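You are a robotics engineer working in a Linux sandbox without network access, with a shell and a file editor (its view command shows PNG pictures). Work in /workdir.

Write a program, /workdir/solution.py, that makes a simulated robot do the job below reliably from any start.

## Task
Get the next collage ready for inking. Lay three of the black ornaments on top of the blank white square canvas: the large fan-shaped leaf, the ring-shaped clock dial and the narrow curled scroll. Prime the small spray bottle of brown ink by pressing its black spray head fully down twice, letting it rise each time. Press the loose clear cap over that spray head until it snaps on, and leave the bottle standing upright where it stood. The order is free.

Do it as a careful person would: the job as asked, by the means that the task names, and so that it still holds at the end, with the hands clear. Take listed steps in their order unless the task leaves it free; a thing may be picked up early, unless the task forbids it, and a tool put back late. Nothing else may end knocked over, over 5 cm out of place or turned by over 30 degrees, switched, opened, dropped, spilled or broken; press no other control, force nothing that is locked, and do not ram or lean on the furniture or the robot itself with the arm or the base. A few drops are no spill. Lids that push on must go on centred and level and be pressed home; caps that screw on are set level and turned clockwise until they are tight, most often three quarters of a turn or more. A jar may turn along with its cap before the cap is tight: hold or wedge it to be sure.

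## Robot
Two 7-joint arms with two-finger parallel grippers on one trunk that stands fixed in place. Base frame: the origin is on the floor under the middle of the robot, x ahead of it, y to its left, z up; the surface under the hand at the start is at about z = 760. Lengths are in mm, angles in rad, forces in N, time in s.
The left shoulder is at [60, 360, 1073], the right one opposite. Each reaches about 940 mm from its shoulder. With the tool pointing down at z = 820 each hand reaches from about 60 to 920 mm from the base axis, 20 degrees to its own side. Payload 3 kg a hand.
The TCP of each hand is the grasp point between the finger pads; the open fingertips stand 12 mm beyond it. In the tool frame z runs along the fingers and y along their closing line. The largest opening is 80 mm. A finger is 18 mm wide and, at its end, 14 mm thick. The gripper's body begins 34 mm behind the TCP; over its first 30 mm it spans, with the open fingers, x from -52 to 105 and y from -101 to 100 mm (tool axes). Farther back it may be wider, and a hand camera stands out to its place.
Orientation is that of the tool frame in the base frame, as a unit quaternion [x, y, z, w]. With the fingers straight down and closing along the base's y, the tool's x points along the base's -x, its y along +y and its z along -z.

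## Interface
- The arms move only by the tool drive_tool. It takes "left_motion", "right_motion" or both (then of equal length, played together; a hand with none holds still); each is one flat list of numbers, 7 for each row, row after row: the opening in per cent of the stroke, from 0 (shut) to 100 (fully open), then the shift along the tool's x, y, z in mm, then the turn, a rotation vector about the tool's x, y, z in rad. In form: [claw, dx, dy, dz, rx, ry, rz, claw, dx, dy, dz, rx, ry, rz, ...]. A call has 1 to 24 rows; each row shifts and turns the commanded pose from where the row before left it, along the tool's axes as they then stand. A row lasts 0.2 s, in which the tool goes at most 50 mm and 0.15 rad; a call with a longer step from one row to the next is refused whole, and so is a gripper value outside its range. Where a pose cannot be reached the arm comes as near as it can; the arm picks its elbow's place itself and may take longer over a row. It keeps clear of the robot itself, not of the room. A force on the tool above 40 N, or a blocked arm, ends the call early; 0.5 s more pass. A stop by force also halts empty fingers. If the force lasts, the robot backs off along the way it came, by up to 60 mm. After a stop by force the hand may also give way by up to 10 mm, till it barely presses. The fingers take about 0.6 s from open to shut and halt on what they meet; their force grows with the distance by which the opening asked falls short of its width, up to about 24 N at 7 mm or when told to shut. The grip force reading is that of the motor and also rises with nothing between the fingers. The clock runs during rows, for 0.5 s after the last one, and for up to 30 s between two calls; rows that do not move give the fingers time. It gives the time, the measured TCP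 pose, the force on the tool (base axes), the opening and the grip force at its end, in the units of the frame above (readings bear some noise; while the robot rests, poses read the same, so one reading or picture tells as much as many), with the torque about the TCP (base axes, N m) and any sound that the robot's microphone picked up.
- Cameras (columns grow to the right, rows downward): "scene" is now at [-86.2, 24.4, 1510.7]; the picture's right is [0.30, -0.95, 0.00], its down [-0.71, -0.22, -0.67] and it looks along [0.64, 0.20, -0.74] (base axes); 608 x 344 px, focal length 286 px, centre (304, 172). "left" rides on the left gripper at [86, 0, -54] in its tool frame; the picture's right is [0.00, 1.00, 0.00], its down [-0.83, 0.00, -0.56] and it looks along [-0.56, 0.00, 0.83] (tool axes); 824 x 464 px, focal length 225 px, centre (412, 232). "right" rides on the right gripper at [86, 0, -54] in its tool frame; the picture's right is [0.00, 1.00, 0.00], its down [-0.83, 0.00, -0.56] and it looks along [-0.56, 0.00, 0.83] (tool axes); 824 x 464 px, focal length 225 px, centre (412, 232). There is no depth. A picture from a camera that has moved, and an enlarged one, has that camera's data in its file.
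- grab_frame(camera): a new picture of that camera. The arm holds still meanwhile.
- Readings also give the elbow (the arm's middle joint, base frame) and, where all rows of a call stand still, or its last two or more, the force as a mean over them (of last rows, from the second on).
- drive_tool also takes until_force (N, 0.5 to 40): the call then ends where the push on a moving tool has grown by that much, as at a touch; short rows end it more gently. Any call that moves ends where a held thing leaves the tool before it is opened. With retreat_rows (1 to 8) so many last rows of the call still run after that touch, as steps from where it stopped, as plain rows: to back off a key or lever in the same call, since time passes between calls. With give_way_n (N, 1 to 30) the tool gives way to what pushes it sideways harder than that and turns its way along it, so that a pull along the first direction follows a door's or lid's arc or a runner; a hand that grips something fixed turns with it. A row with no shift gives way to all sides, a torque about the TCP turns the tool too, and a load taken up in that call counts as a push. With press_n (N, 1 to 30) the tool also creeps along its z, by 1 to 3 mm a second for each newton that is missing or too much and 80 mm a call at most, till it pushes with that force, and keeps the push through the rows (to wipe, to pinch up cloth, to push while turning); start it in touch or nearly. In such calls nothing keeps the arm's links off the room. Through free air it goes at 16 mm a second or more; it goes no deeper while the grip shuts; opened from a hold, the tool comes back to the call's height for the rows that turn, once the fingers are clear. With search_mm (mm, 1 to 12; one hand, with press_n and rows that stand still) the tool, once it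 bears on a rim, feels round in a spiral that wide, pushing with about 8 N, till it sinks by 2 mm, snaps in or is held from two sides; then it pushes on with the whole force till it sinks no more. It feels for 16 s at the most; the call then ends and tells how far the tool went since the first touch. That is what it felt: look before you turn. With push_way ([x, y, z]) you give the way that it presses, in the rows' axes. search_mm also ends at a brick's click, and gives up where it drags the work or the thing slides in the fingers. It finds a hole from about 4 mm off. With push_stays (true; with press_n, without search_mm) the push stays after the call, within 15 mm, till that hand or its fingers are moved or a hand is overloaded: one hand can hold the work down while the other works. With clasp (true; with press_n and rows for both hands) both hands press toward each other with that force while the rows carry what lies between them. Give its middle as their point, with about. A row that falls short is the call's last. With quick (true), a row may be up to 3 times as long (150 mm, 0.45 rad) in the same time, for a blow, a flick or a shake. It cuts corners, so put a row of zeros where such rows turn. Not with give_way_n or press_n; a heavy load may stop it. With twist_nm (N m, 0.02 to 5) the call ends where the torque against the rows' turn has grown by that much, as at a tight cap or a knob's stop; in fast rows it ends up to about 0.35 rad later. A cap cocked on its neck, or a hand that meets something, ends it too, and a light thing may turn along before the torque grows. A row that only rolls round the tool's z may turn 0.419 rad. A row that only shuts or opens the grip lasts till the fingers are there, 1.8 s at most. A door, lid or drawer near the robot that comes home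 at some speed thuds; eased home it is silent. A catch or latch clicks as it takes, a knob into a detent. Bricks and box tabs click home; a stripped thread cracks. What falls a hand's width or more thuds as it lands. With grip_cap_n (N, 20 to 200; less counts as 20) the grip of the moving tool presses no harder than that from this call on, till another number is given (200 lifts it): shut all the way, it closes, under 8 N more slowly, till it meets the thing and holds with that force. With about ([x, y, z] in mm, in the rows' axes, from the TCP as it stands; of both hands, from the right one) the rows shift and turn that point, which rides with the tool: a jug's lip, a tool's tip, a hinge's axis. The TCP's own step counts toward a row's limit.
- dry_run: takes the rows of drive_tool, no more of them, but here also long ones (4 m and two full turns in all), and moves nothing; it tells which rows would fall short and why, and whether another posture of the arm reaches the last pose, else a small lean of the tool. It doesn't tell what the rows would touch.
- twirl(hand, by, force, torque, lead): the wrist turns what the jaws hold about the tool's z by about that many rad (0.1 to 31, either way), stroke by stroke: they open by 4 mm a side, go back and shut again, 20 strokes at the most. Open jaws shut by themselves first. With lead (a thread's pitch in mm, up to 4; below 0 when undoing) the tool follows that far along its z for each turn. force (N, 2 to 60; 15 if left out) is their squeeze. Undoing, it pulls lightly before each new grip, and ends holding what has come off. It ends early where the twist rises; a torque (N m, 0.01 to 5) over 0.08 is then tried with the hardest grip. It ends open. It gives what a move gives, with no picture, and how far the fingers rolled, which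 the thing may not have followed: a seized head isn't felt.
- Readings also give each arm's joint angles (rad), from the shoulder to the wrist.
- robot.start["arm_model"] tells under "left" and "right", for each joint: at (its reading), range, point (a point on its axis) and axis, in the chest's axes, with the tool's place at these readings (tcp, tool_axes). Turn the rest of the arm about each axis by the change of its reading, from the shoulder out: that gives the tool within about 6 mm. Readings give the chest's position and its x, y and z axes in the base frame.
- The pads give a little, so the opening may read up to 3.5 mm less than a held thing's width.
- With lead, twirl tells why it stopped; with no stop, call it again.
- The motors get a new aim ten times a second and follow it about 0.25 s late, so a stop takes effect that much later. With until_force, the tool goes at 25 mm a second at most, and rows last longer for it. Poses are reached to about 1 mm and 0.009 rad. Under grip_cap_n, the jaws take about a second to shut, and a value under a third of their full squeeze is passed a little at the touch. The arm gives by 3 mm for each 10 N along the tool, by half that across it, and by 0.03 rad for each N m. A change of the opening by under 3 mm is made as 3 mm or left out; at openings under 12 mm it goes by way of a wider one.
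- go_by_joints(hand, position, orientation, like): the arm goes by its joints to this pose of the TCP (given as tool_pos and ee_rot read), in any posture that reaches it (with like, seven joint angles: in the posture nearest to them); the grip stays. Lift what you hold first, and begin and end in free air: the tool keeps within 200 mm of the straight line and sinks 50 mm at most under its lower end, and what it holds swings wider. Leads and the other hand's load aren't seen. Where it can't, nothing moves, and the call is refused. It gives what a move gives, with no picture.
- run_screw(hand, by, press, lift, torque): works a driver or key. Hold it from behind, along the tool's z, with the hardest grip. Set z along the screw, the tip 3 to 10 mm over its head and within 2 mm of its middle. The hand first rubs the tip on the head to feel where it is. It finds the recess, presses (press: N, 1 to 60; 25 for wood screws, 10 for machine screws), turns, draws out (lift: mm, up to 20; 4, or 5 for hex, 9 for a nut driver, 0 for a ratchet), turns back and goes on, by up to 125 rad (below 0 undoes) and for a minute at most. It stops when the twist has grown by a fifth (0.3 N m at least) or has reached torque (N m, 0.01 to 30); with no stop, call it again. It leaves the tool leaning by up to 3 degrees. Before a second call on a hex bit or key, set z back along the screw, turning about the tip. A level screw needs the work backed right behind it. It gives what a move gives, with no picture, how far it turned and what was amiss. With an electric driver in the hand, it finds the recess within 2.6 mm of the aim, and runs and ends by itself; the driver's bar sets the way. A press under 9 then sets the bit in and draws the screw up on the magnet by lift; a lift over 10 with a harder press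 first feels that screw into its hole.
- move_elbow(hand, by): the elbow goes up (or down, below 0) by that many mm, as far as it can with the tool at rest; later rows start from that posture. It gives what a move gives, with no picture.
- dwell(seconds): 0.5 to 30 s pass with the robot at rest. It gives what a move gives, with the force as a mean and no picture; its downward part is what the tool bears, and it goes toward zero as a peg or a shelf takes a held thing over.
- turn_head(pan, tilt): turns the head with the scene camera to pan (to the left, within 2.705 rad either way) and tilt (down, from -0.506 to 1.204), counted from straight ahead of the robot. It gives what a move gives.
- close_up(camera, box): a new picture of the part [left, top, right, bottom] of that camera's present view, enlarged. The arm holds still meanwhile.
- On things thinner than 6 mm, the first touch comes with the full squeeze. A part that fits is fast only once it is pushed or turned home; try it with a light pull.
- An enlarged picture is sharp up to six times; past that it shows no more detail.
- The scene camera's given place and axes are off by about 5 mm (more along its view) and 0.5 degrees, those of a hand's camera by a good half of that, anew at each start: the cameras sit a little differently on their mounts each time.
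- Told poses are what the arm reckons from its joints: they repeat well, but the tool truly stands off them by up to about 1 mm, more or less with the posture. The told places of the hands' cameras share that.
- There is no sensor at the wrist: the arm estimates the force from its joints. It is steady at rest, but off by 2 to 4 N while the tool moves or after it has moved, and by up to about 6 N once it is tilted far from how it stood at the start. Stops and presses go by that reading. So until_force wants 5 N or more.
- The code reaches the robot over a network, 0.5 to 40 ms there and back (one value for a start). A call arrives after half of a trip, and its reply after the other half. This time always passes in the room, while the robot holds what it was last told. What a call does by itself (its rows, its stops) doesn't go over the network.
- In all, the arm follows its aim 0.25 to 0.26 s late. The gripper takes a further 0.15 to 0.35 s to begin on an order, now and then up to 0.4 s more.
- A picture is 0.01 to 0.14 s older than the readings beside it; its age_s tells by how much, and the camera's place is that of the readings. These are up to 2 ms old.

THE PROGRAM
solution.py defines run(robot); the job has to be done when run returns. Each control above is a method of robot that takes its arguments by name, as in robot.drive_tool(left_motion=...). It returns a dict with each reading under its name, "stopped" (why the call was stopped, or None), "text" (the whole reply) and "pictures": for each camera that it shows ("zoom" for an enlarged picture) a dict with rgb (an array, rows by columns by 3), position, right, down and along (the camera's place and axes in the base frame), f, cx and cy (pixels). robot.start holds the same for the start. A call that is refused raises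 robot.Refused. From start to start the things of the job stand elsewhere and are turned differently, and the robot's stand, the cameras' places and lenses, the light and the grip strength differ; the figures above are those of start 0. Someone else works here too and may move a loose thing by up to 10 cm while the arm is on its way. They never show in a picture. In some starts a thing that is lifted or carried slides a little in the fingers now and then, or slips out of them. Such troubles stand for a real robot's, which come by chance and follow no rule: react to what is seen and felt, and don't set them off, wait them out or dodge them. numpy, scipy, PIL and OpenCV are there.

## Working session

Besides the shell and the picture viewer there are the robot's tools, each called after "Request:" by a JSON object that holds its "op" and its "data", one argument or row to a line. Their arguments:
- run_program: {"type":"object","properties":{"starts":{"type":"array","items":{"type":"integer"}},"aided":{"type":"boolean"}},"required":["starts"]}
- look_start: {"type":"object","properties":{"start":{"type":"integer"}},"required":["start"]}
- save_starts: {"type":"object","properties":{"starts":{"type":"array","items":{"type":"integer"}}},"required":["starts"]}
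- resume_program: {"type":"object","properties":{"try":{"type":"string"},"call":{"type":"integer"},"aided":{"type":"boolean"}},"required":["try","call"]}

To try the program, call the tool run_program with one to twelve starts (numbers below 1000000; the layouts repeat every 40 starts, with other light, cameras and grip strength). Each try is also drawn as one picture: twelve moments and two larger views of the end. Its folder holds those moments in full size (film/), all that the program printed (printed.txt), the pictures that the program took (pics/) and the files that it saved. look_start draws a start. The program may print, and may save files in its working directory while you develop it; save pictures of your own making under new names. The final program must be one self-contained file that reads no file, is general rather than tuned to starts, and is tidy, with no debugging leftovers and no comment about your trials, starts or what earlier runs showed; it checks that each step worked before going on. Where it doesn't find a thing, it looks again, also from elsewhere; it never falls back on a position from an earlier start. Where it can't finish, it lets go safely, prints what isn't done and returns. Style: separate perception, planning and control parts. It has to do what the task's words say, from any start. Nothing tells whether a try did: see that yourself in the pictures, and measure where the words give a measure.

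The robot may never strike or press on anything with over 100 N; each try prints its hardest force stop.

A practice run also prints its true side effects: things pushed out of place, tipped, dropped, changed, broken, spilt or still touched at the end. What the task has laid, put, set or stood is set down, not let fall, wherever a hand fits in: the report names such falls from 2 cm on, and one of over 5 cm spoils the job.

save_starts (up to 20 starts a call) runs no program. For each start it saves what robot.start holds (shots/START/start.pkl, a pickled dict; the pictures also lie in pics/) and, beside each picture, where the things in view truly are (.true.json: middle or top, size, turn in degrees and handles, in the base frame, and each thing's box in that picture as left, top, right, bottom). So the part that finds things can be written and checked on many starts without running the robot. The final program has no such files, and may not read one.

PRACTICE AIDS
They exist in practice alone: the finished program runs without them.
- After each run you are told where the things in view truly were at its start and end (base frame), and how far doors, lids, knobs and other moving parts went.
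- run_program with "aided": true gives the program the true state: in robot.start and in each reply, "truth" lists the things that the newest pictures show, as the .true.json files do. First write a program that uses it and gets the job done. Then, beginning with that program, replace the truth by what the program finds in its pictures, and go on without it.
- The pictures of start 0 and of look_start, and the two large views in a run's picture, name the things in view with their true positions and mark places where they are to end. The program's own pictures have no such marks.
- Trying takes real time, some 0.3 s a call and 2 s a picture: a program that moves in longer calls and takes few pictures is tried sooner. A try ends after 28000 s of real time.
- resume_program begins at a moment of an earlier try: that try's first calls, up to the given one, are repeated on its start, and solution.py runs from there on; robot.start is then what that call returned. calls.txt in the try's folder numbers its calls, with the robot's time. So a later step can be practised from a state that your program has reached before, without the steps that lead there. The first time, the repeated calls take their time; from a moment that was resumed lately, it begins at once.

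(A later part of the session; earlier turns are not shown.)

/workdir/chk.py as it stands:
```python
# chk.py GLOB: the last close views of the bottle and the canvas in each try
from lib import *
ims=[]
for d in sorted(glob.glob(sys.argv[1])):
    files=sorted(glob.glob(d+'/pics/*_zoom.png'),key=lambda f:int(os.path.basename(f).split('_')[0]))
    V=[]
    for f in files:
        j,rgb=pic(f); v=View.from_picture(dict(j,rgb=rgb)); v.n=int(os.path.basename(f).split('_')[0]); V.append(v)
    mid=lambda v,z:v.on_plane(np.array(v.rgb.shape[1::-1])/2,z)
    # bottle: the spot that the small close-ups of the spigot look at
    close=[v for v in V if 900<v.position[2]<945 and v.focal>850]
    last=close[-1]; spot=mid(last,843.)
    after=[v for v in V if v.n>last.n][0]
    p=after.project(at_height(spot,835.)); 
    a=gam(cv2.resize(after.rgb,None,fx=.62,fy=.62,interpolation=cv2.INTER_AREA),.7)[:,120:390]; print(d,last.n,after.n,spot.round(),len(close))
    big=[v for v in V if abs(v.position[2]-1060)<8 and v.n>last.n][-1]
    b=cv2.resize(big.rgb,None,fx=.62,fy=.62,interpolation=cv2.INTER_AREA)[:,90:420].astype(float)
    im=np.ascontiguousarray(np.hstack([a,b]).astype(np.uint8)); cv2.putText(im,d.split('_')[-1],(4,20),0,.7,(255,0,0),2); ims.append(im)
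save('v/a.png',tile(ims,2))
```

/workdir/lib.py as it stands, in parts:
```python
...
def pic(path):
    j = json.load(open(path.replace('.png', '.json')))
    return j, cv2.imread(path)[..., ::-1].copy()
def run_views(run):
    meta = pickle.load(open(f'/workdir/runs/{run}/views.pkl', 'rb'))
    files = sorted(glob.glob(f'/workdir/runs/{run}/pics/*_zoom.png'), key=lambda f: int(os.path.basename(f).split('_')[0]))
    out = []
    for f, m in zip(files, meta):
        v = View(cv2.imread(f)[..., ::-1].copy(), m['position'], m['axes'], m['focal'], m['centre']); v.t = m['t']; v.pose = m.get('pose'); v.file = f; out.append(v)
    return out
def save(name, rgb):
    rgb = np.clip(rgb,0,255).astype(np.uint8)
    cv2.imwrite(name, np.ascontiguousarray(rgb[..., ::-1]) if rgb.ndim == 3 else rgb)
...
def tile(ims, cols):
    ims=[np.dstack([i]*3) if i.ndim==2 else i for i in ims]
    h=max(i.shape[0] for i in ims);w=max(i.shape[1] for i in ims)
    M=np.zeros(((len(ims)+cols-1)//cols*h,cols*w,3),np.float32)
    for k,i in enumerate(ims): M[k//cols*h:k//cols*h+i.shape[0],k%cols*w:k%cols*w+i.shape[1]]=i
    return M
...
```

View /workdir/v/a.png

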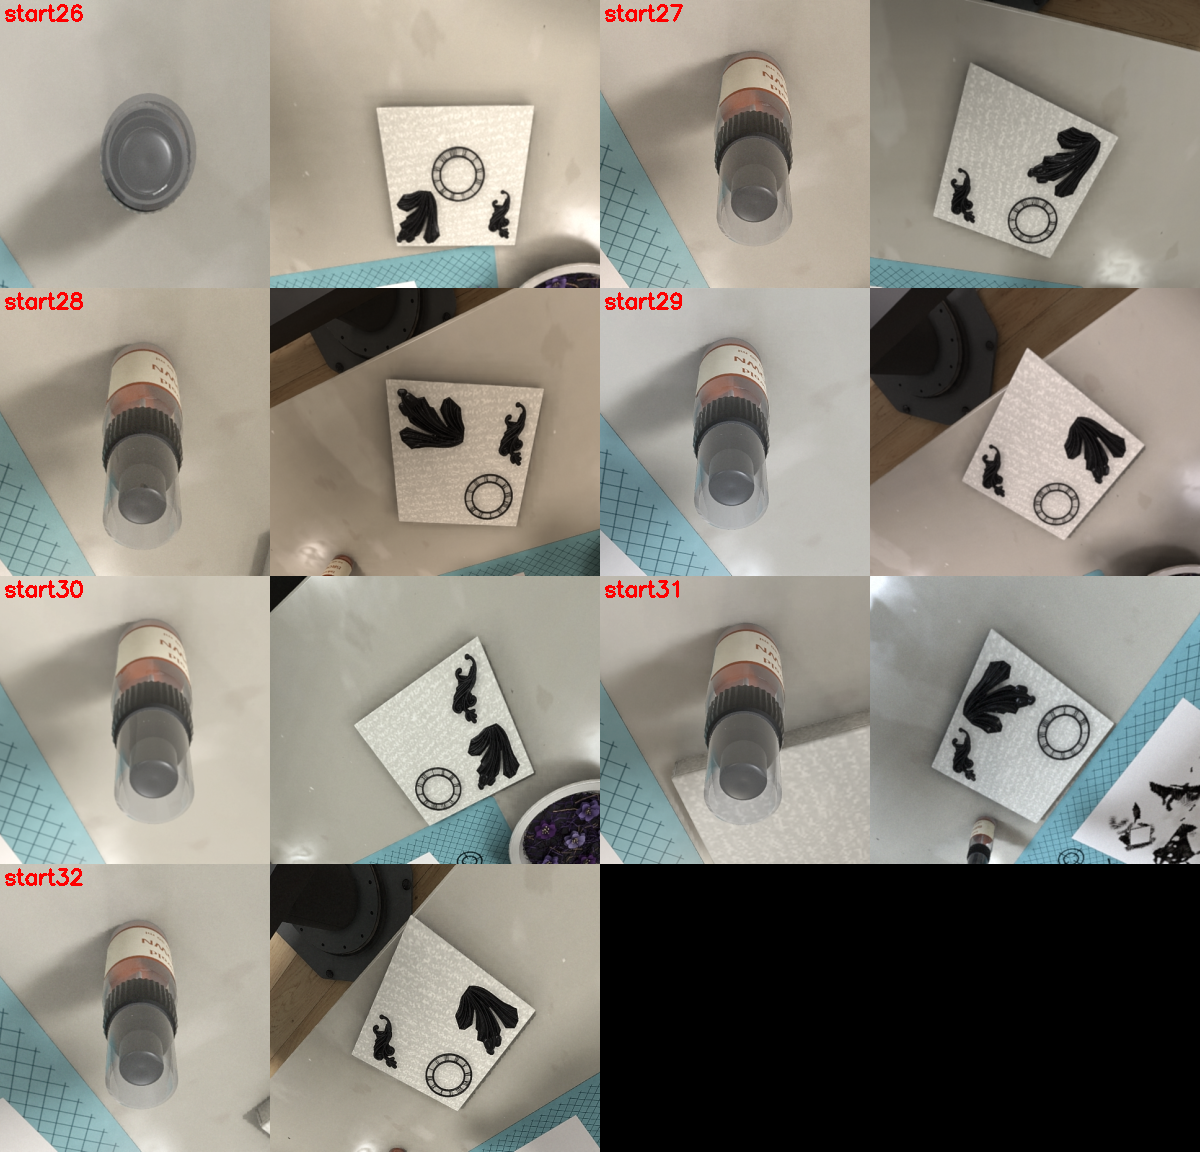

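Request:
{"op": "run_program", "data": {
  "starts": [33,34,35,36,37,38,39]
}}

```text
start 33: the program ran to its end; ended at 488 s after 312 calls; force stops 0; side effects: none; picture: runs/053_start33/film.png
truly, at the start (base frame, mm): acanthus leaf ornament middle [682.0, 72.0, 764.0], turned -90.0 degrees; blank canvas middle [295.0, 103.0, 768.0], turned -157.0 degrees; clock dial ornament middle [667.0, -94.0, 762.0], turned 93.0 degrees; scroll ornament middle [700.0, -8.0, 763.0], turned -90.0 degrees; brown ink mister pump collar middle [420.0, -120.0, 806.0], turned -90.0 degrees; teal ink mister spray head middle [580.0, -430.0, 859.0], slid to -0.0 (shut 0.0, open 5.0); teal ink mister clear overcap middle [580.0, -430.0, 856.0], turned -90.0 degrees; teal ink mister pump collar middle [580.0, -430.0, 806.0], turned -90.0 degrees; teal ink mister middle [580.0, -430.0, 797.0], turned -90.0 degrees; paper violet middle [615.0, 278.0, 789.0], turned -90.0 degrees; paper violet middle [558.0, 292.0, 789.0], turned -90.0 degrees; paint-stained paper sheet middle [684.0, 30.0, 762.0], its own corners [[532.0, 130.0, 761.0], [540.0, -80.0, 761.0], [828.0, -64.0, 778.0], [829.0, 141.0, 765.0]], 100% lying open; stout mushroom cut-out middle [709.0, 219.0, 761.0], turned -90.0 degrees; felt wax dauber middle [550.0, -530.0, 793.0], turned -90.0 degrees; tall mushroom cut-out middle [734.0, 224.0, 761.0], turned -90.0 degrees; paper violet middle [593.0, 322.0, 789.0], turned -90.0 degrees
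truly, at the end (base frame, mm): acanthus leaf ornament middle [243.0, 124.0, 779.0], turned 150.0 degrees; blank canvas middle [295.0, 103.0, 768.0], turned -157.0 degrees; clock dial ornament middle [342.0, 86.0, 778.0], turned 96.0 degrees; scroll ornament middle [327.0, 152.0, 779.0], turned -134.0 degrees; brown ink mister pump collar middle [419.0, -121.0, 806.0], turned -91.0 degrees
truly, parts that move: teal ink mister spray head slides from 0 (shut) to 5 (open) mm: -0 at the start, -0 to -0 on the way, -0 at the end; water mister spray head slides from 0 (shut) to 5 (open) mm: -0 at the start, -0 to -0 on the way, -0 at the end; brown ink mister spray head slides from 0 (shut) to 5 (open) mm: -0 at the start, -0 to 5 on the way, -0 at the end

start 34: the program ran to its end; ended at 390 s after 264 calls; force stops 0; side effects: none; picture: runs/053_start34/film.png
truly, at the start (base frame, mm): acanthus leaf ornament middle [682.0, 122.0, 764.0], turned -90.0 degrees; blank canvas middle [360.0, 108.0, 768.0], turned 69.0 degrees; clock dial ornament middle [580.0, -50.0, 762.0], turned 68.0 degrees; scroll ornament middle [700.0, 42.0, 763.0], turned -90.0 degrees; brown ink mister pump collar middle [420.0, -70.0, 806.0], turned -90.0 degrees; teal ink mister spray head middle [580.0, -380.0, 859.0], slid to -0.0 (shut 0.0, open 5.0); teal ink mister clear overcap middle [580.0, -380.0, 856.0], turned -90.0 degrees; teal ink mister pump collar middle [580.0, -380.0, 806.0], turned -90.0 degrees; paper violet middle [616.0, 328.0, 789.0], turned -90.0 degrees; paper violet middle [558.0, 342.0, 789.0], turned -90.0 degrees; paper violet middle [593.0, 371.0, 789.0], turned -90.0 degrees; teal ink mister middle [580.0, -380.0, 797.0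], turned -90.0 degrees; trinket dish middle [593.0, 371.0, 782.0], turned -90.0 degrees; paper violet middle [639.0, 376.0, 789.0], turned -90.0 degrees; pressed sisal pad middle [593.0, 371.0, 774.0], turned -90.0 degrees; paper violet middle [556.0, 398.0, 789.0], turned -90.0 degrees
truly, at the end (base frame, mm): acanthus leaf ornament middle [342.0, 155.0, 779.0], turned -90.0 degrees; blank canvas middle [360.0, 108.0, 768.0], turned 69.0 degrees; clock dial ornament middle [406.0, 129.0, 778.0], turned 73.0 degrees; scroll ornament middle [311.0, 72.0, 779.0], turned -68.0 degrees; brown ink mister pump collar middle [419.0, -72.0, 806.0], turned -90.0 degrees
truly, parts that move: teal ink mister spray head slides from 0 (shut) to 5 (open) mm: -0 at the start, -0 to -0 on the way, -0 at the end; water mister spray head slides from 0 (shut) to 5 (open) mm: -0 at the start, -0 to -0 on the way, -0 at the end; brown ink mister spray head slides from 0 (shut) to 5 (open) mm: -0 at the start, -0 to 5 on the way, -0 at the end

start 35: the program ran to its end; ended at 437 s after 311 calls; force stops 0; side effects: none; picture: runs/053_start35/film.png
truly, at the start (base frame, mm): acanthus leaf ornament middle [682.0, 122.0, 764.0], turned -90.0 degrees; blank canvas middle [338.0, 119.0, 768.0], turned -173.0 degrees; clock dial ornament middle [559.0, 114.0, 763.0], turned -25.0 degrees; scroll ornament middle [700.0, 42.0, 763.0], turned -90.0 degrees; brown ink mister spray head middle [420.0, -70.0, 859.0], slid to -0.0 (shut 0.0, open 5.0); brown ink mister pump collar middle [420.0, -70.0, 806.0], turned -90.0 degrees; teal ink mister spray head middle [580.0, -380.0, 859.0], slid to -0.0 (shut 0.0, open 5.0); teal ink mister clear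 overcap middle [580.0, -380.0, 856.0], turned -90.0 degrees; teal ink mister pump collar middle [580.0, -380.0, 806.0], turned -90.0 degrees; filigree diamond ornament middle [650.0, -210.0, 762.0], turned -90.0 degrees; keyhole ornament middle [650.0, -150.0, 763.0], turned -90.0 degrees; paper violet middle [558.0, 342.0, 789.0], turned -90.0 degrees; teal ink mister middle [580.0, -380.0, 797.0], turned -90.0 degrees; paper violet middle [616.0, 328.0, 789.0], turned -90.0 degrees; paper blossom middle [800.0, -125.0, 783.0], turned -90.0 degrees; gold wax tin lid middle [826.0, -234.0, 778.0], turned -90.0 degrees
truly, at the end (base frame, mm): acanthus leaf ornament middle [369.0, 161.0, 779.0], turned -51.0 degrees; blank canvas middle [338.0, 119.0, 768.0], turned -173.0 degrees; clock dial ornament middle [380.0, 86.0, 778.0], turned -25.0 degrees; scroll ornament middle [288.0, 148.0, 779.0], turned -111.0 degrees; brown ink mister spray head middle [418.0, -69.0, 859.0], slid to -0.0 (shut 0.0, open 5.0); brown ink mister pump collar middle [418.0, -69.0, 806.0], turned -89.0 degrees
truly, parts that move: brown ink mister spray head slides from 0 (shut) to 5 (open) mm: -0 at the start, -0 to 5 on the way, -0 at the end; teal ink mister spray head slides from 0 (shut) to 5 (open) mm: -0 at the start, -0 to -0 on the way, -0 at the end; water mister spray head slides from 0 (shut) to 5 (open) mm: -0 at the start, -0 to -0 on the way, -0 at the end

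start 36: the program ran to its end; ended at 476 s after 326 calls; force stops 0; side effects: none; picture: runs/053_start36/film.png
truly, at the start (base frame, mm): acanthus leaf ornament middle [682.0, 122.0, 764.0], turned -90.0 degrees; blank canvas middle [348.0, 120.0, 768.0], turned 35.0 degrees; clock dial ornament middle [623.0, 33.0, 763.0], turned 138.0 degrees; scroll ornament middle [700.0, 42.0, 763.0], turned -90.0 degrees; brown ink mister spray head middle [420.0, -70.0, 859.0], slid to -0.0 (shut 0.0, open 5.0); brown ink mister pump collar middle [420.0, -70.0, 806.0], turned -90.0 degrees; teal ink mister spray head middle [580.0, -380.0, 859.0], slid to -0.0 (shut 0.0, open 5.0); teal ink mister clear overcap middle [580.0, -380.0, 856.0], turned -90.0 degrees; teal ink mister pump collar middle [580.0, -380.0, 806.0], turned -90.0 degrees; teal ink mister middle [580.0, -380.0, 797.0], turned -90.0 degrees; paper violet middle [616.0, 328.0, 789.0], turned -90.0 degrees; paper violet middle [639.0, 376.0, 789.0], turned -90.0 degrees; paper violet middle [558.0, 342.0, 789.0], turned -90.0 degrees; paper violet middle [593.0, 371.0, 789.0], turned -90.0 degrees; trinket dish middle [593.0, 371.0, 782.0], turned -90.0 degrees; pressed sisal pad middle [593.0, 371.0, 774.0], turned -90.0 degrees
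truly, at the end (base frame, mm): acanthus leaf ornament middle [295.0, 133.0, 779.0], turned 160.0 degrees; blank canvas middle [348.0, 120.0, 768.0], turned 35.0 degrees; clock dial ornament middle [399.0, 112.0, 778.0], turned 140.0 degrees; scroll ornament middle [374.0, 176.0, 779.0], turned -124.0 degrees; brown ink mister pump collar middle [419.0, -72.0, 806.0], turned -90.0 degrees
truly, parts that move: brown ink mister spray head slides from 0 (shut) to 5 (open) mm: -0 at the start, -0 to 5 on the way, -0 at the end; teal ink mister spray head slides from 0 (shut) to 5 (open) mm: -0 at the start, -0 to -0 on the way, -0 at the end; water mister spray head slides from 0 (shut) to 5 (open) mm: -0 at the start, -0 to -0 on the way, -0 at the end

start 37: the program ran to its end; ended at 412 s after 290 calls; force stops 0; side effects: none; picture: runs/053_start37/film.png
truly, at the start (base frame, mm): acanthus leaf ornament middle [682.0, 122.0, 764.0], turned -90.0 degrees; blank canvas middle [350.0, 231.0, 768.0], turned -80.0 degrees; clock dial ornament middle [612.0, 72.0, 763.0], turned 150.0 degrees; scroll ornament middle [700.0, 42.0, 763.0], turned -90.0 degrees; brown ink mister spray head middle [420.0, -70.0, 859.0], slid to -0.0 (shut 0.0, open 5.0); brown ink mister pump collar middle [420.0, -70.0, 806.0], turned -90.0 degrees; teal ink mister spray head middle [580.0, -380.0, 859.0], slid to -0.0 (shut 0.0, open 5.0); teal ink mister clear overcap middle [580.0, -380.0, 856.0], turned -90.0 degrees; brown ink mister middle [420.0, -70.0, 797.0], turned -90.0 degrees; brown ink mister clear overcap middle [390.0, -170.0, 775.0], turned -90.0 degrees; teal ink mister pump collar middle [580.0, -380.0, 806.0], turned -90.0 degrees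; filigree diamond ornament middle [650.0, -210.0, 762.0], turned -90.0 degrees; keyhole ornament middle [650.0, -150.0, 763.0], turned -90.0 degrees; teal ink mister middle [580.0, -380.0, 797.0], turned -90.0 degrees; paper violet middle [558.0, 342.0, 789.0], turned -90.0 degrees; paper violet middle [616.0, 328.0, 789.0], turned -90.0 degrees
truly, at the end (base frame, mm): acanthus leaf ornament middle [376.0, 275.0, 779.0], turned -53.0 degrees; blank canvas middle [350.0, 231.0, 768.0], turned -80.0 degrees; clock dial ornament middle [391.0, 202.0, 778.0], turned 150.0 degrees; scroll ornament middle [309.0, 181.0, 779.0], turned -125.0 degrees; brown ink mister spray head middle [419.0, -69.0, 859.0], slid to -0.0 (shut 0.0, open 5.0); brown ink mister pump collar middle [419.0, -69.0, 806.0], turned -91.0 degrees
truly, parts that move: brown ink mister spray head slides from 0 (shut) to 5 (open) mm: -0 at the start, -0 to 5 on the way, -0 at the end; teal ink mister spray head slides from 0 (shut) to 5 (open) mm: -0 at the start, -0 to -0 on the way, -0 at the end; water mister spray head slides from 0 (shut) to 5 (open) mm: -0 at the start, -0 to -0 on the way, -0 at the end

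start 38: the program ran to its end; ended at 440 s after 305 calls; force stops 0; side effects: none; picture: runs/053_start38/film.png
truly, at the start (base frame, mm): acanthus leaf ornament middle [682.0, 122.0, 764.0], turned -90.0 degrees; blank canvas middle [356.0, 207.0, 768.0], turned 157.0 degrees; clock dial ornament middle [580.0, 199.0, 763.0], turned 8.0 degrees; scroll ornament middle [700.0, 42.0, 763.0], turned -90.0 degrees; brown ink mister spray head middle [420.0, -70.0, 859.0], slid to -0.0 (shut 0.0, open 5.0); brown ink mister pump collar middle [420.0, -70.0, 806.0], turned -90.0 degrees; teal ink mister spray head middle [580.0, -380.0, 859.0], slid to -0.0 (shut 0.0, open 5.0); teal ink mister clear overcap middle [580.0, -380.0, 856.0], turned -90.0 degrees; brown ink mister clear overcap middle [390.0, -170.0, 775.0], turned -90.0 degrees; teal ink mister pump collar middle [580.0, -380.0, 806.0], turned -90.0 degrees; brown ink mister middle [420.0, -70.0, 797.0], turned -90.0 degrees; teal ink mister middle [580.0, -380.0, 797.0], turned -90.0 degrees; filigree diamond ornament middle [650.0, -210.0, 762.0], turned -90.0 degrees; paper violet middle [558.0, 342.0, 789.0], turned -90.0 degrees; keyhole ornament middle [650.0, -150.0, 763.0], turned -90.0 degrees; paper violet middle [616.0, 328.0, 789.0], turned -90.0 degrees
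truly, at the end (base frame, mm): acanthus leaf ornament middle [306.0, 192.0, 779.0], turned -171.0 degrees; blank canvas middle [356.0, 207.0, 768.0], turned 157.0 degrees; clock dial ornament middle [403.0, 225.0, 778.0], turned 9.0 degrees; scroll ornament middle [350.0, 268.0, 779.0], turned -84.0 degrees; brown ink mister spray head middle [416.0, -72.0, 859.0], slid to -0.0 (shut 0.0, open 5.0); brown ink mister pump collar middle [416.0, -72.0, 806.0], turned -90.0 degrees
truly, parts that move: brown ink mister spray head slides from 0 (shut) to 5 (open) mm: -0 at the start, -0 to 5 on the way, -0 at the end; teal ink mister spray head slides from 0 (shut) to 5 (open) mm: -0 at the start, -0 to -0 on the way, -0 at the end; water mister spray head slides from 0 (shut) to 5 (open) mm: -0 at the start, -0 to -0 on the way, -0 at the end

start 39: the program ran to its end; ended at 396 s after 273 calls; force stops 0; side effects: none; picture: runs/053_start39/film.png
truly, at the start (base frame, mm): acanthus leaf ornament middle [682.0, 172.0, 764.0], turned -90.0 degrees; blank canvas middle [398.0, 387.0, 768.0], turned -172.0 degrees; clock dial ornament middle [607.0, 93.0, 763.0], turned 45.0 degrees; scroll ornament middle [700.0, 92.0, 763.0], turned -90.0 degrees; brown ink mister spray head middle [420.0, -20.0, 859.0], slid to -0.0 (shut 0.0, open 5.0); brown ink mister pump collar middle [420.0, -20.0, 806.0], turned -90.0 degrees; teal ink mister spray head middle [580.0, -330.0, 859.0], slid to -0.0 (shut 0.0, open 5.0); teal ink mister clear overcap middle [580.0, -330.0, 856.0], turned -90.0 degrees; teal ink mister pump collar middle [580.0, -330.0, 806.0], turned -90.0 degrees; brown ink mister clear overcap middle [390.0, -120.0,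 775.0], turned -90.0 degrees; brown ink mister middle [420.0, -20.0, 797.0], turned -90.0 degrees; teal ink mister middle [580.0, -330.0, 797.0], turned -90.0 degrees; paper violet middle [558.0, 392.0, 789.0], turned -90.0 degrees; filigree diamond ornament middle [650.0, -160.0, 762.0], turned -90.0 degrees; keyhole ornament middle [650.0, -100.0, 763.0], turned -90.0 degrees; paper violet middle [556.0, 448.0, 789.0], turned -90.0 degrees
truly, at the end (base frame, mm): acanthus leaf ornament middle [428.0, 429.0, 779.0], turned -50.0 degrees; blank canvas middle [398.0, 387.0, 768.0], turned -172.0 degrees; clock dial ornament middle [440.0, 356.0, 778.0], turned 45.0 degrees; scroll ornament middle [372.0, 333.0, 779.0], turned -38.0 degrees; brown ink mister spray head middle [419.0, -21.0, 859.0], slid to -0.0 (shut 0.0, open 5.0); brown ink mister pump collar middle [419.0, -21.0, 806.0], turned -89.0 degrees
truly, parts that move: brown ink mister spray head slides from 0 (shut) to 5 (open) mm: -0 at the start, -0 to 5 on the way, -0 at the end; teal ink mister spray head slides from 0 (shut) to 5 (open) mm: -0 at the start, -0 to -0 on the way, -0 at the end; water mister spray head slides from 0 (shut) to 5 (open) mm: -0 at the start, -0 to -0 on the way, -0 at the end
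```

```bash
cd /workdir && ls runs | tail -8 && for d in runs/053_*; do echo "$d printed: $(wc -c < $d/printed.txt)"; done; ls runs/053_start33; head -5 runs/053_start33/calls.txt | cut -c1-200; python chk.py 'runs/053_*'
```

```text
052_start94
053_start33
053_start34
053_start35
053_start36
053_start37
053_start38
053_start39
runs/053_start33 printed: 0
runs/053_start34 printed: 0
runs/053_start35 printed: 0
runs/053_start36 printed: 0
runs/053_start37 printed: 0
runs/053_start38 printed: 0
runs/053_start39 printed: 0
calls.txt
film
film.png
pics
printed.txt
solution.py
1 4.3 s drive_tool
2 7.1 s drive_tool
3 7.1 s close_up
4 10.6 s drive_tool
5 10.6 s close_up
runs/053_start33 130 157 [ 418. -126.] 1
runs/053_start34 128 153 [422. -73.] 1
runs/053_start35 169 206 [422. -75.] 3
runs/053_start36 248 256 [658. 176.] 2
runs/053_start37 160 186 [422. -73.] 2
runs/053_start38 128 160 [418. -76.] 1
runs/053_start39 126 165 [418. -25.] 1
```

View /workdir/v/a.png

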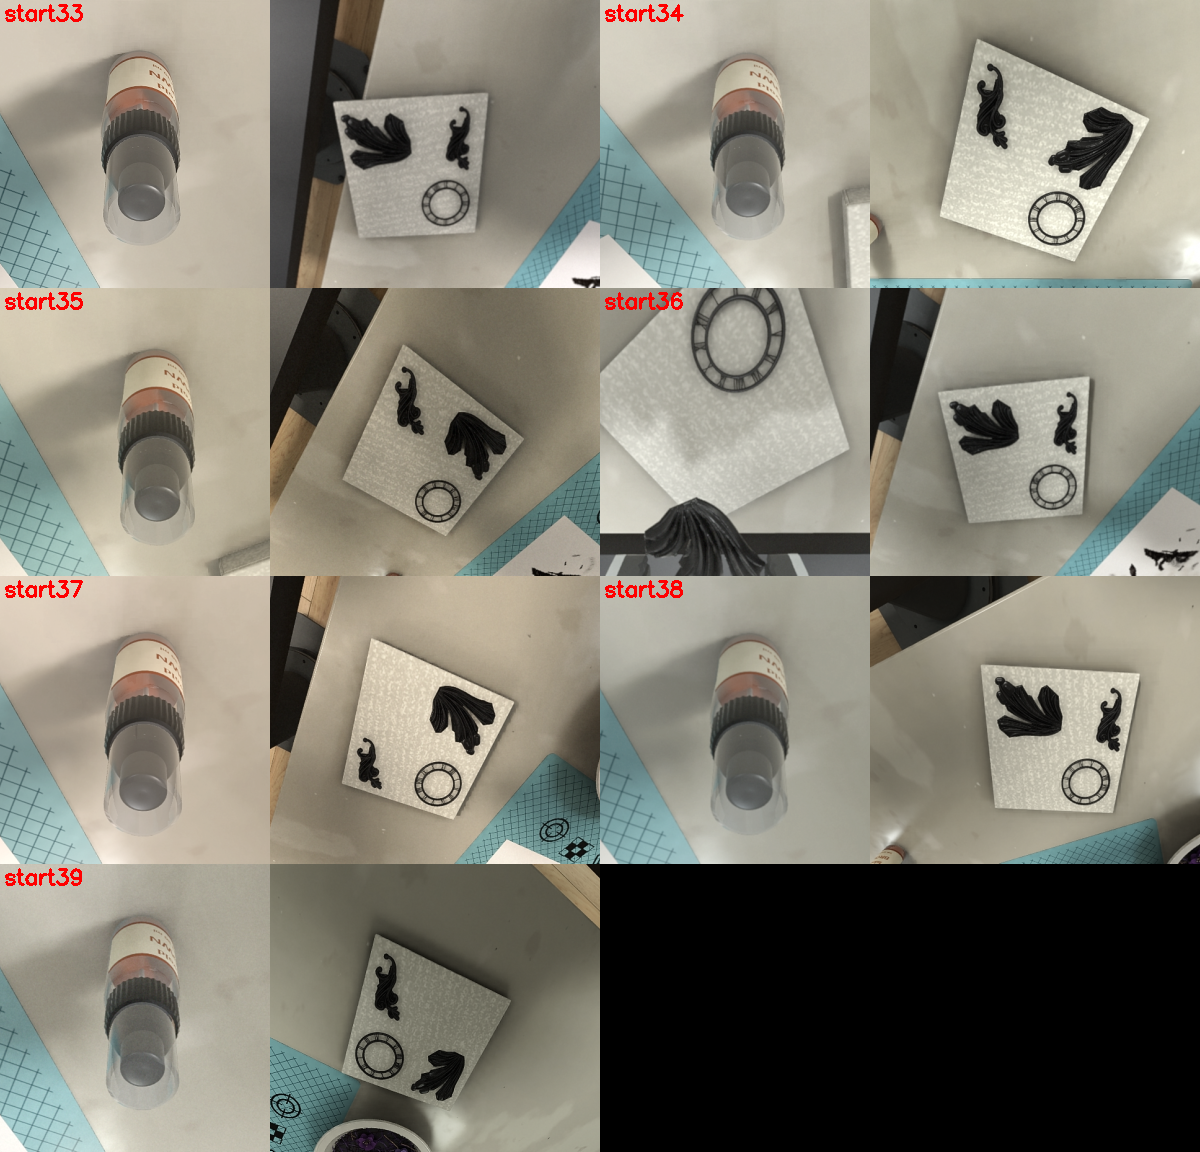

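Request:
{"op": "run_program", "data": {
  "starts": [1003,2017,3029]
}}

```text
start 1003: the program ran to its end; ended at 412 s after 273 calls; force stops 0; side effects: none; picture: runs/054_start1003/film.png
truly, at the start (base frame, mm): acanthus leaf ornament middle [682.0, 72.0, 764.0], turned -90.0 degrees; blank canvas middle [402.0, 283.0, 768.0], turned 8.0 degrees; clock dial ornament middle [635.0, -34.0, 763.0], turned -40.0 degrees; scroll ornament middle [700.0, -8.0, 763.0], turned -90.0 degrees; brown ink mister spray head middle [420.0, -120.0, 859.0], slid to -0.0 (shut 0.0, open 5.0); brown ink mister pump collar middle [420.0, -120.0, 806.0], turned -90.0 degrees; paper violet middle [615.0, 278.0, 789.0], turned -90.0 degrees; paper violet middle [558.0, 292.0, 789.0], turned -90.0 degrees; paper violet middle [593.0, 322.0, 789.0], turned -90.0 degrees; paper violet middle [639.0, 326.0, 789.0], turned -90.0 degrees; teal ink mister spray head middle [580.0, -430.0, 859.0], slid to -0.0 (shut 0.0, open 5.0); teal ink mister clear overcap middle [580.0, -430.0, 856.0], turned -90.0 degrees; trinket dish middle [593.0, 322.0, 782.0], turned -90.0 degrees; pressed sisal pad middle [593.0, 322.0, 774.0], turned -90.0 degrees; brown ink mister clear overcap middle [390.0, -220.0, 775.0], turned -90.0 degrees; paper violet middle [556.0, 348.0, 789.0], turned -90.0 degrees
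truly, at the end (base frame, mm): acanthus leaf ornament middle [433.0, 324.0, 779.0], turned -50.0 degrees; blank canvas middle [402.0, 283.0, 768.0], turned 8.0 degrees; clock dial ornament middle [444.0, 252.0, 778.0], turned -41.0 degrees; scroll ornament middle [362.0, 233.0, 779.0], turned -118.0 degrees; brown ink mister pump collar middle [418.0, -121.0, 806.0], turned -90.0 degrees
truly, parts that move: brown ink mister spray head slides from 0 (shut) to 5 (open) mm: -0 at the start, -0 to 5 on the way, -0 at the end; teal ink mister spray head slides from 0 (shut) to 5 (open) mm: -0 at the start, -0 to -0 on the way, -0 at the end; water mister spray head slides from 0 (shut) to 5 (open) mm: -0 at the start, -0 to -0 on the way, -0 at the end

start 2017: the program ran to its end; ended at 388 s after 272 calls; force stops 0; side effects: none; picture: runs/054_start2017/film.png
truly, at the start (base frame, mm): acanthus leaf ornament middle [732.0, 122.0, 764.0], turned -90.0 degrees; blank canvas middle [353.0, 102.0, 768.0], turned 34.0 degrees; clock dial ornament middle [612.0, 0.0, 763.0], turned 92.0 degrees; scroll ornament middle [750.0, 42.0, 763.0], turned -90.0 degrees; brown ink mister spray head middle [470.0, -70.0, 859.0], slid to -0.0 (shut 0.0, open 5.0); brown ink mister pump collar middle [470.0, -70.0, 806.0], turned -90.0 degrees; paper violet middle [608.0, 342.0, 789.0], turned -90.0 degrees; paper violet middle [666.0, 328.0, 789.0], turned -90.0 degrees; paper violet middle [643.0, 371.0, 789.0], turned -90.0 degrees; teal ink mister spray head middle [630.0, -380.0, 859.0], slid to -0.0 (shut 0.0, open 5.0); teal ink mister clear overcap middle [630.0, -380.0, 856.0], turned -90.0 degrees; trinket dish middle [643.0, 371.0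, 782.0], turned -90.0 degrees; pressed sisal pad middle [643.0, 371.0, 774.0], turned -90.0 degrees; paper violet middle [689.0, 376.0, 789.0], turned -90.0 degrees; paper violet middle [606.0, 398.0, 789.0], turned -90.0 degrees; teal ink mister pump collar middle [630.0, -380.0, 806.0], turned -90.0 degrees
truly, at the end (base frame, mm): acanthus leaf ornament middle [299.0, 116.0, 779.0], turned 159.0 degrees; blank canvas middle [353.0, 102.0, 768.0], turned 34.0 degrees; clock dial ornament middle [403.0, 92.0, 778.0], turned 92.0 degrees; scroll ornament middle [379.0, 158.0, 779.0], turned -126.0 degrees; brown ink mister pump collar middle [469.0, -71.0, 806.0], turned -90.0 degrees
truly, parts that move: brown ink mister spray head slides from 0 (shut) to 5 (open) mm: -0 at the start, -0 to 5 on the way, -0 at the end; teal ink mister spray head slides from 0 (shut) to 5 (open) mm: -0 at the start, -0 to -0 on the way, -0 at the end; water mister spray head slides from 0 (shut) to 5 (open) mm: -0 at the start, -0 to -0 on the way, -0 at the end

start 3029: the program ran to its end; ended at 411 s after 282 calls; force stops 0; side effects: none; picture: runs/054_start3029/film.png
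truly, at the start (base frame, mm): acanthus leaf ornament middle [732.0, 72.0, 764.0], turned -90.0 degrees; blank canvas middle [357.0, 265.0, 768.0], turned 26.0 degrees; clock dial ornament middle [669.0, -50.0, 763.0], turned 157.0 degrees; scroll ornament middle [750.0, -8.0, 763.0], turned -90.0 degrees; brown ink mister spray head middle [470.0, -120.0, 859.0], slid to -0.0 (shut 0.0, open 5.0); brown ink mister pump collar middle [470.0, -120.0, 806.0], turned -90.0 degrees; teal ink mister spray head middle [630.0, -430.0, 859.0], slid to -0.0 (shut 0.0, open 5.0); teal ink mister clear overcap middle [630.0, -430.0, 856.0], turned -90.0 degrees; teal ink mister pump collar middle [630.0, -430.0, 806.0], turned -90.0 degrees; paper violet middle [608.0, 292.0, 789.0], turned -90.0 degrees; paper violet middle [606.0, 348.0, 789.0], turned -90.0 degrees; paper violet middle [665.0, 278.0, 789.0], turned -90.0 degrees; paper violet middle [643.0, 322.0, 789.0], turned -90.0 degrees; trinket dish middle [643.0, 322.0, 782.0], turned -90.0 degrees; teal ink mister middle [630.0, -430.0, 797.0], turned -90.0 degrees; pressed sisal pad middle [643.0, 322.0, 774.0], turned -90.0 degrees
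truly, at the end (base frame, mm): acanthus leaf ornament middle [374.0, 315.0, 779.0], turned -30.0 degrees; blank canvas middle [357.0, 265.0, 768.0], turned 26.0 degrees; clock dial ornament middle [406.0, 248.0, 778.0], turned 157.0 degrees; scroll ornament middle [334.0, 205.0, 779.0], turned -98.0 degrees; brown ink mister spray head middle [467.0, -121.0, 859.0], slid to -0.0 (shut 0.0, open 5.0); brown ink mister pump collar middle [467.0, -121.0, 806.0], turned -90.0 degrees
truly, parts that move: brown ink mister spray head slides from 0 (shut) to 5 (open) mm: -0 at the start, -0 to 5 on the way, -0 at the end; teal ink mister spray head slides from 0 (shut) to 5 (open) mm: -0 at the start, -0 to -0 on the way, -0 at the end; water mister spray head slides from 0 (shut) to 5 (open) mm: -0 at the start, -0 to -0 on the way, -0 at the end
```

View /workdir/runs/053_start36/film.png

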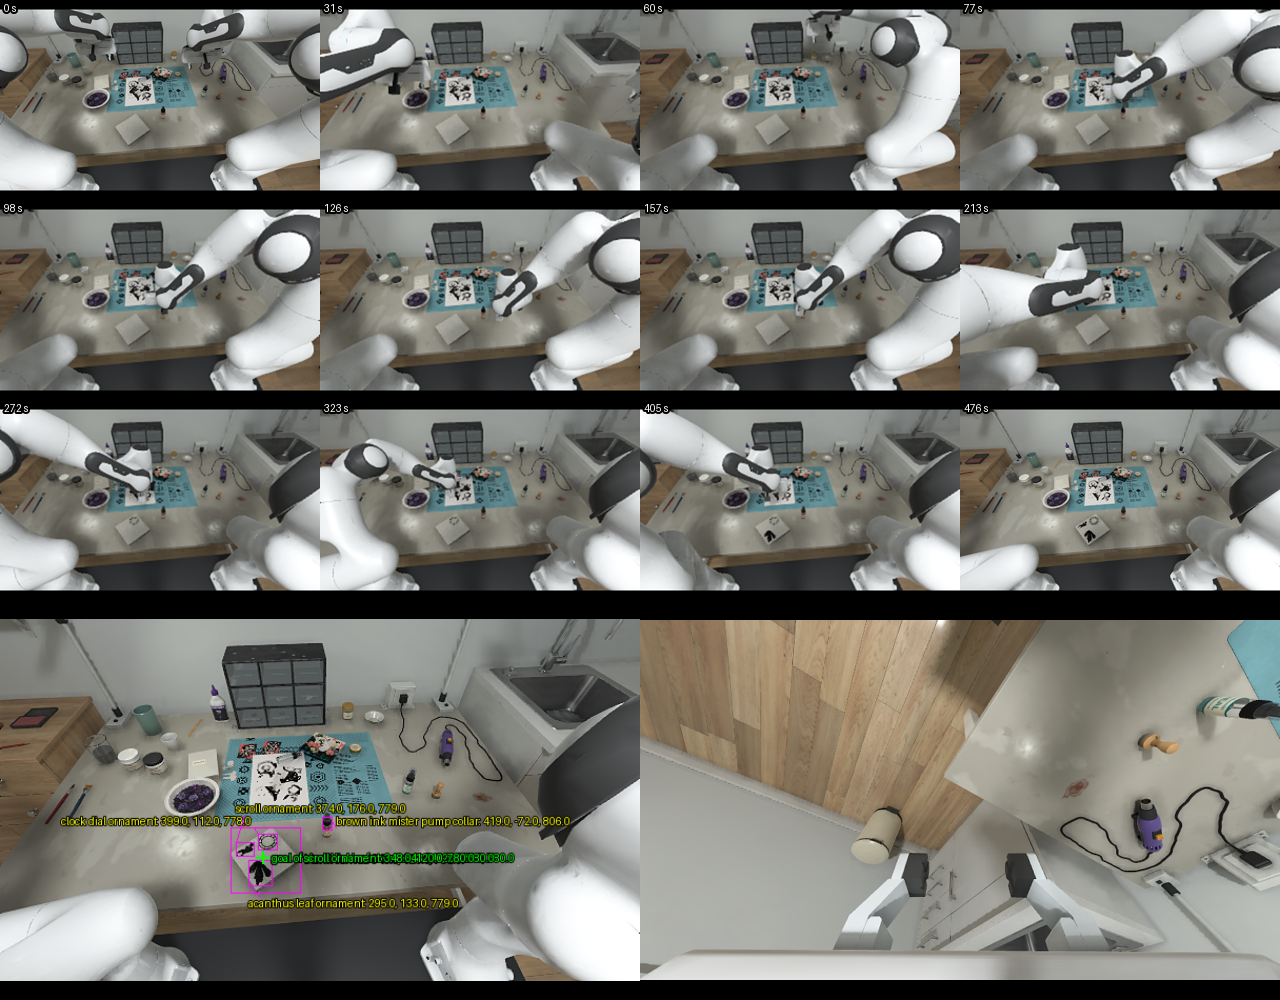

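```bash
cd /workdir && for d in runs/054_*; do echo "$d printed: $(wc -c < $d/printed.txt)"; done; cmp solution.py runs/054_start3029/solution.py && cmp solution.py runs/053_start33/solution.py && echo same
sed -i 's/close=\[v for v in V if 900<v.position\[2\]<945 and v.focal>850\]/close=[v for v in V if 900<v.position[2]<945 and v.focal>850 and mid(v,843.)[0]<540 and mid(v,843.)[1]<20]/; s/for d in sorted(glob.glob(sys.argv\[1\])):/for d in sorted(sum((glob.glob(a) for a in sys.argv[1:]),[])):/' chk.py
python chk.py 'runs/053_start36' 'runs/054_*'; cat runs/053_start36/calls.txt | sed -n '100,112p' | cut -c1-160; cut -d' ' -f4- runs/05[34]_*/calls.txt | sort | uniq -c | sort -rn | head -20
```

```text
runs/054_start1003 printed: 0
runs/054_start2017 printed: 0
runs/054_start3029 printed: 0
same
runs/053_start36 125 152 [418. -73.] 1
runs/054_start1003 125 161 [ 418. -122.] 1
runs/054_start2017 130 164 [472. -73.] 1
runs/054_start3029 132 170 [ 471. -125.] 1
100 136.2 s drive_tool
101 138.3 s drive_tool
102 140.8 s drive_tool
103 141.9 s drive_tool
104 141.9 s close_up
105 142.9 s drive_tool
106 143.8 s drive_tool
107 144.8 s drive_tool
108 145.7 s drive_tool
109 147.3 s drive_tool
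110 148.1 s drive_tool
111 148.8 s drive_tool
112 149.5 s drive_tool
   2190 drive_tool
    711 close_up
      5 go_by_joints
```

View /workdir/v/a.png

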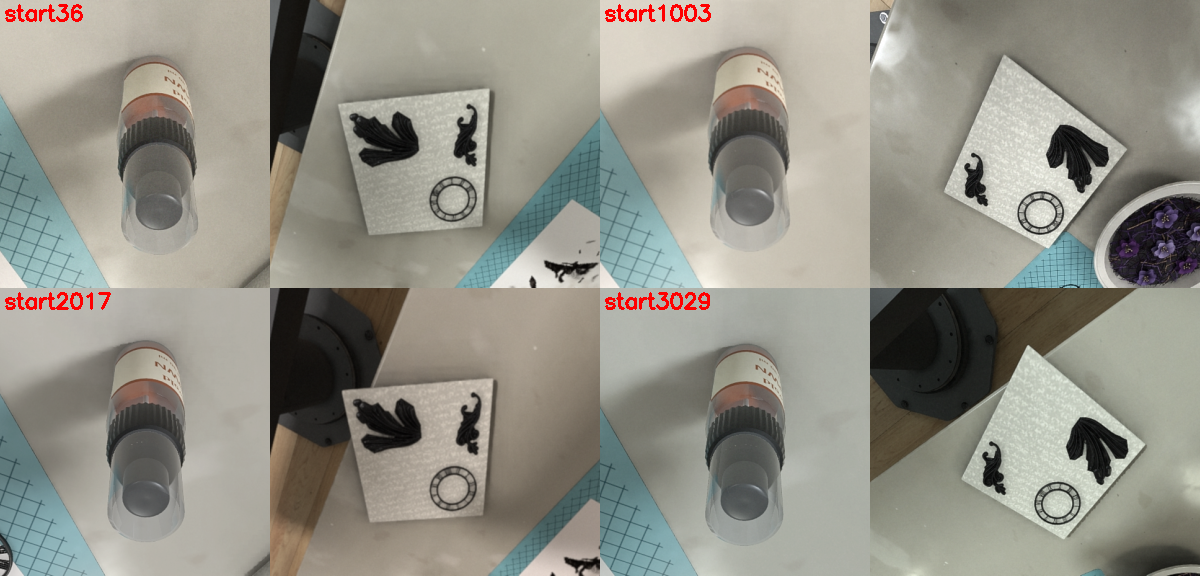

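```bash
cd /workdir && cat mont.py; cat > seq.py <<'EOF'
# seq.py RUNDIR FROM: thumbnails of the close-ups from a picture number on
from lib import *
d=sys.argv[1]; lo=int(sys.argv[2]); hi=int(sys.argv[3]) if len(sys.argv)>3 else 9999
files=sorted(glob.glob(d+'/pics/*_zoom.png'),key=lambda f:int(os.path.basename(f).split('_')[0]))
ims=[]
for f in files:
    n=int(os.path.basename(f).split('_')[0])
    if not lo<=n<=hi: continue
    j,rgb=pic(f)
    im=np.ascontiguousarray(cv2.resize(rgb,(230,130),interpolation=cv2.INTER_AREA))
    cv2.putText(im,'%d z%.0f'%(n,j['position'][2]),(2,12),0,.42,(255,0,0),1); ims.append(im)
print(len(ims)); save(sys.argv[4] if len(sys.argv)>4 else 'v/a.png',tile(ims,7))
EOF
python seq.py runs/053_start36 150 999 v/s36.png; python seq.py runs/053_start33 155 999 v/s33.png; python seq.py runs/053_start38 158 999 v/s38.png; python seq.py runs/053_start35 60 215 v/s35.png; python seq.py runs/053_start37 60 200 v/s37.png; grep -n "def \|^class " p/5_job.py
```

```text
from lib import *
d=sys.argv[1]; ims=[]
for n in sys.argv[2:]:
    im=cv2.resize(cv2.imread(f'runs/{d}/pics/{int(n):03d}_zoom.png')[...,::-1],None,fx=.55,fy=.55,interpolation=cv2.INTER_AREA)
    im=np.ascontiguousarray(gam(im,.75).astype(np.uint8)); cv2.putText(im,n,(4,20),0,.7,(255,0,0),2); ims.append(im)
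save('v/a.png',tile(ims,3))
64
53
53
12
12
3:class HeldCap:
11:    def __init__(self, arm, place):
16:    def pose_at(self, depth, tilt=0.0):
23:    def middle(self):
27:    def depth(self):
30:    def sight(self):
43:    def pass_over_head(self):
54:    def find_spigot(self):
61:    def hook(self, tilt):
83:    def slide_on(self):
98:class BottleJob:
101:    def __init__(self, scout):
106:    def find_bottle(self):
109:    def reach_over(self, top):
121:    def prime(self):
127:    def stroke(self, contact):
132:        def bottomed():
147:    def put_cap_on(self):
159:    def pick_cap(self):
175:    def fit(self, cap):
188:    def press_cap_home(self):
201:class CollageJob:
204:    def __init__(self, scout, bottle_job):
211:    def bottle(self):
214:    def find(self, shape):
219:    def review(self, held=None):
232:    def others(self, shape):
236:    def is_laid(self, shape):
240:    def lay(self, shape):
250:    def move(self, ornament):
276:    def grip(self, arm, ornament, pick):
298:    def slide_off(self, arm, ring, pick, sheet):
323:    def carry(self, arm, shape, pick):
330:    def set_down(self, arm, shape, pick):
349:def attempt(scout, step, *arguments):
364:def run(robot):
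```

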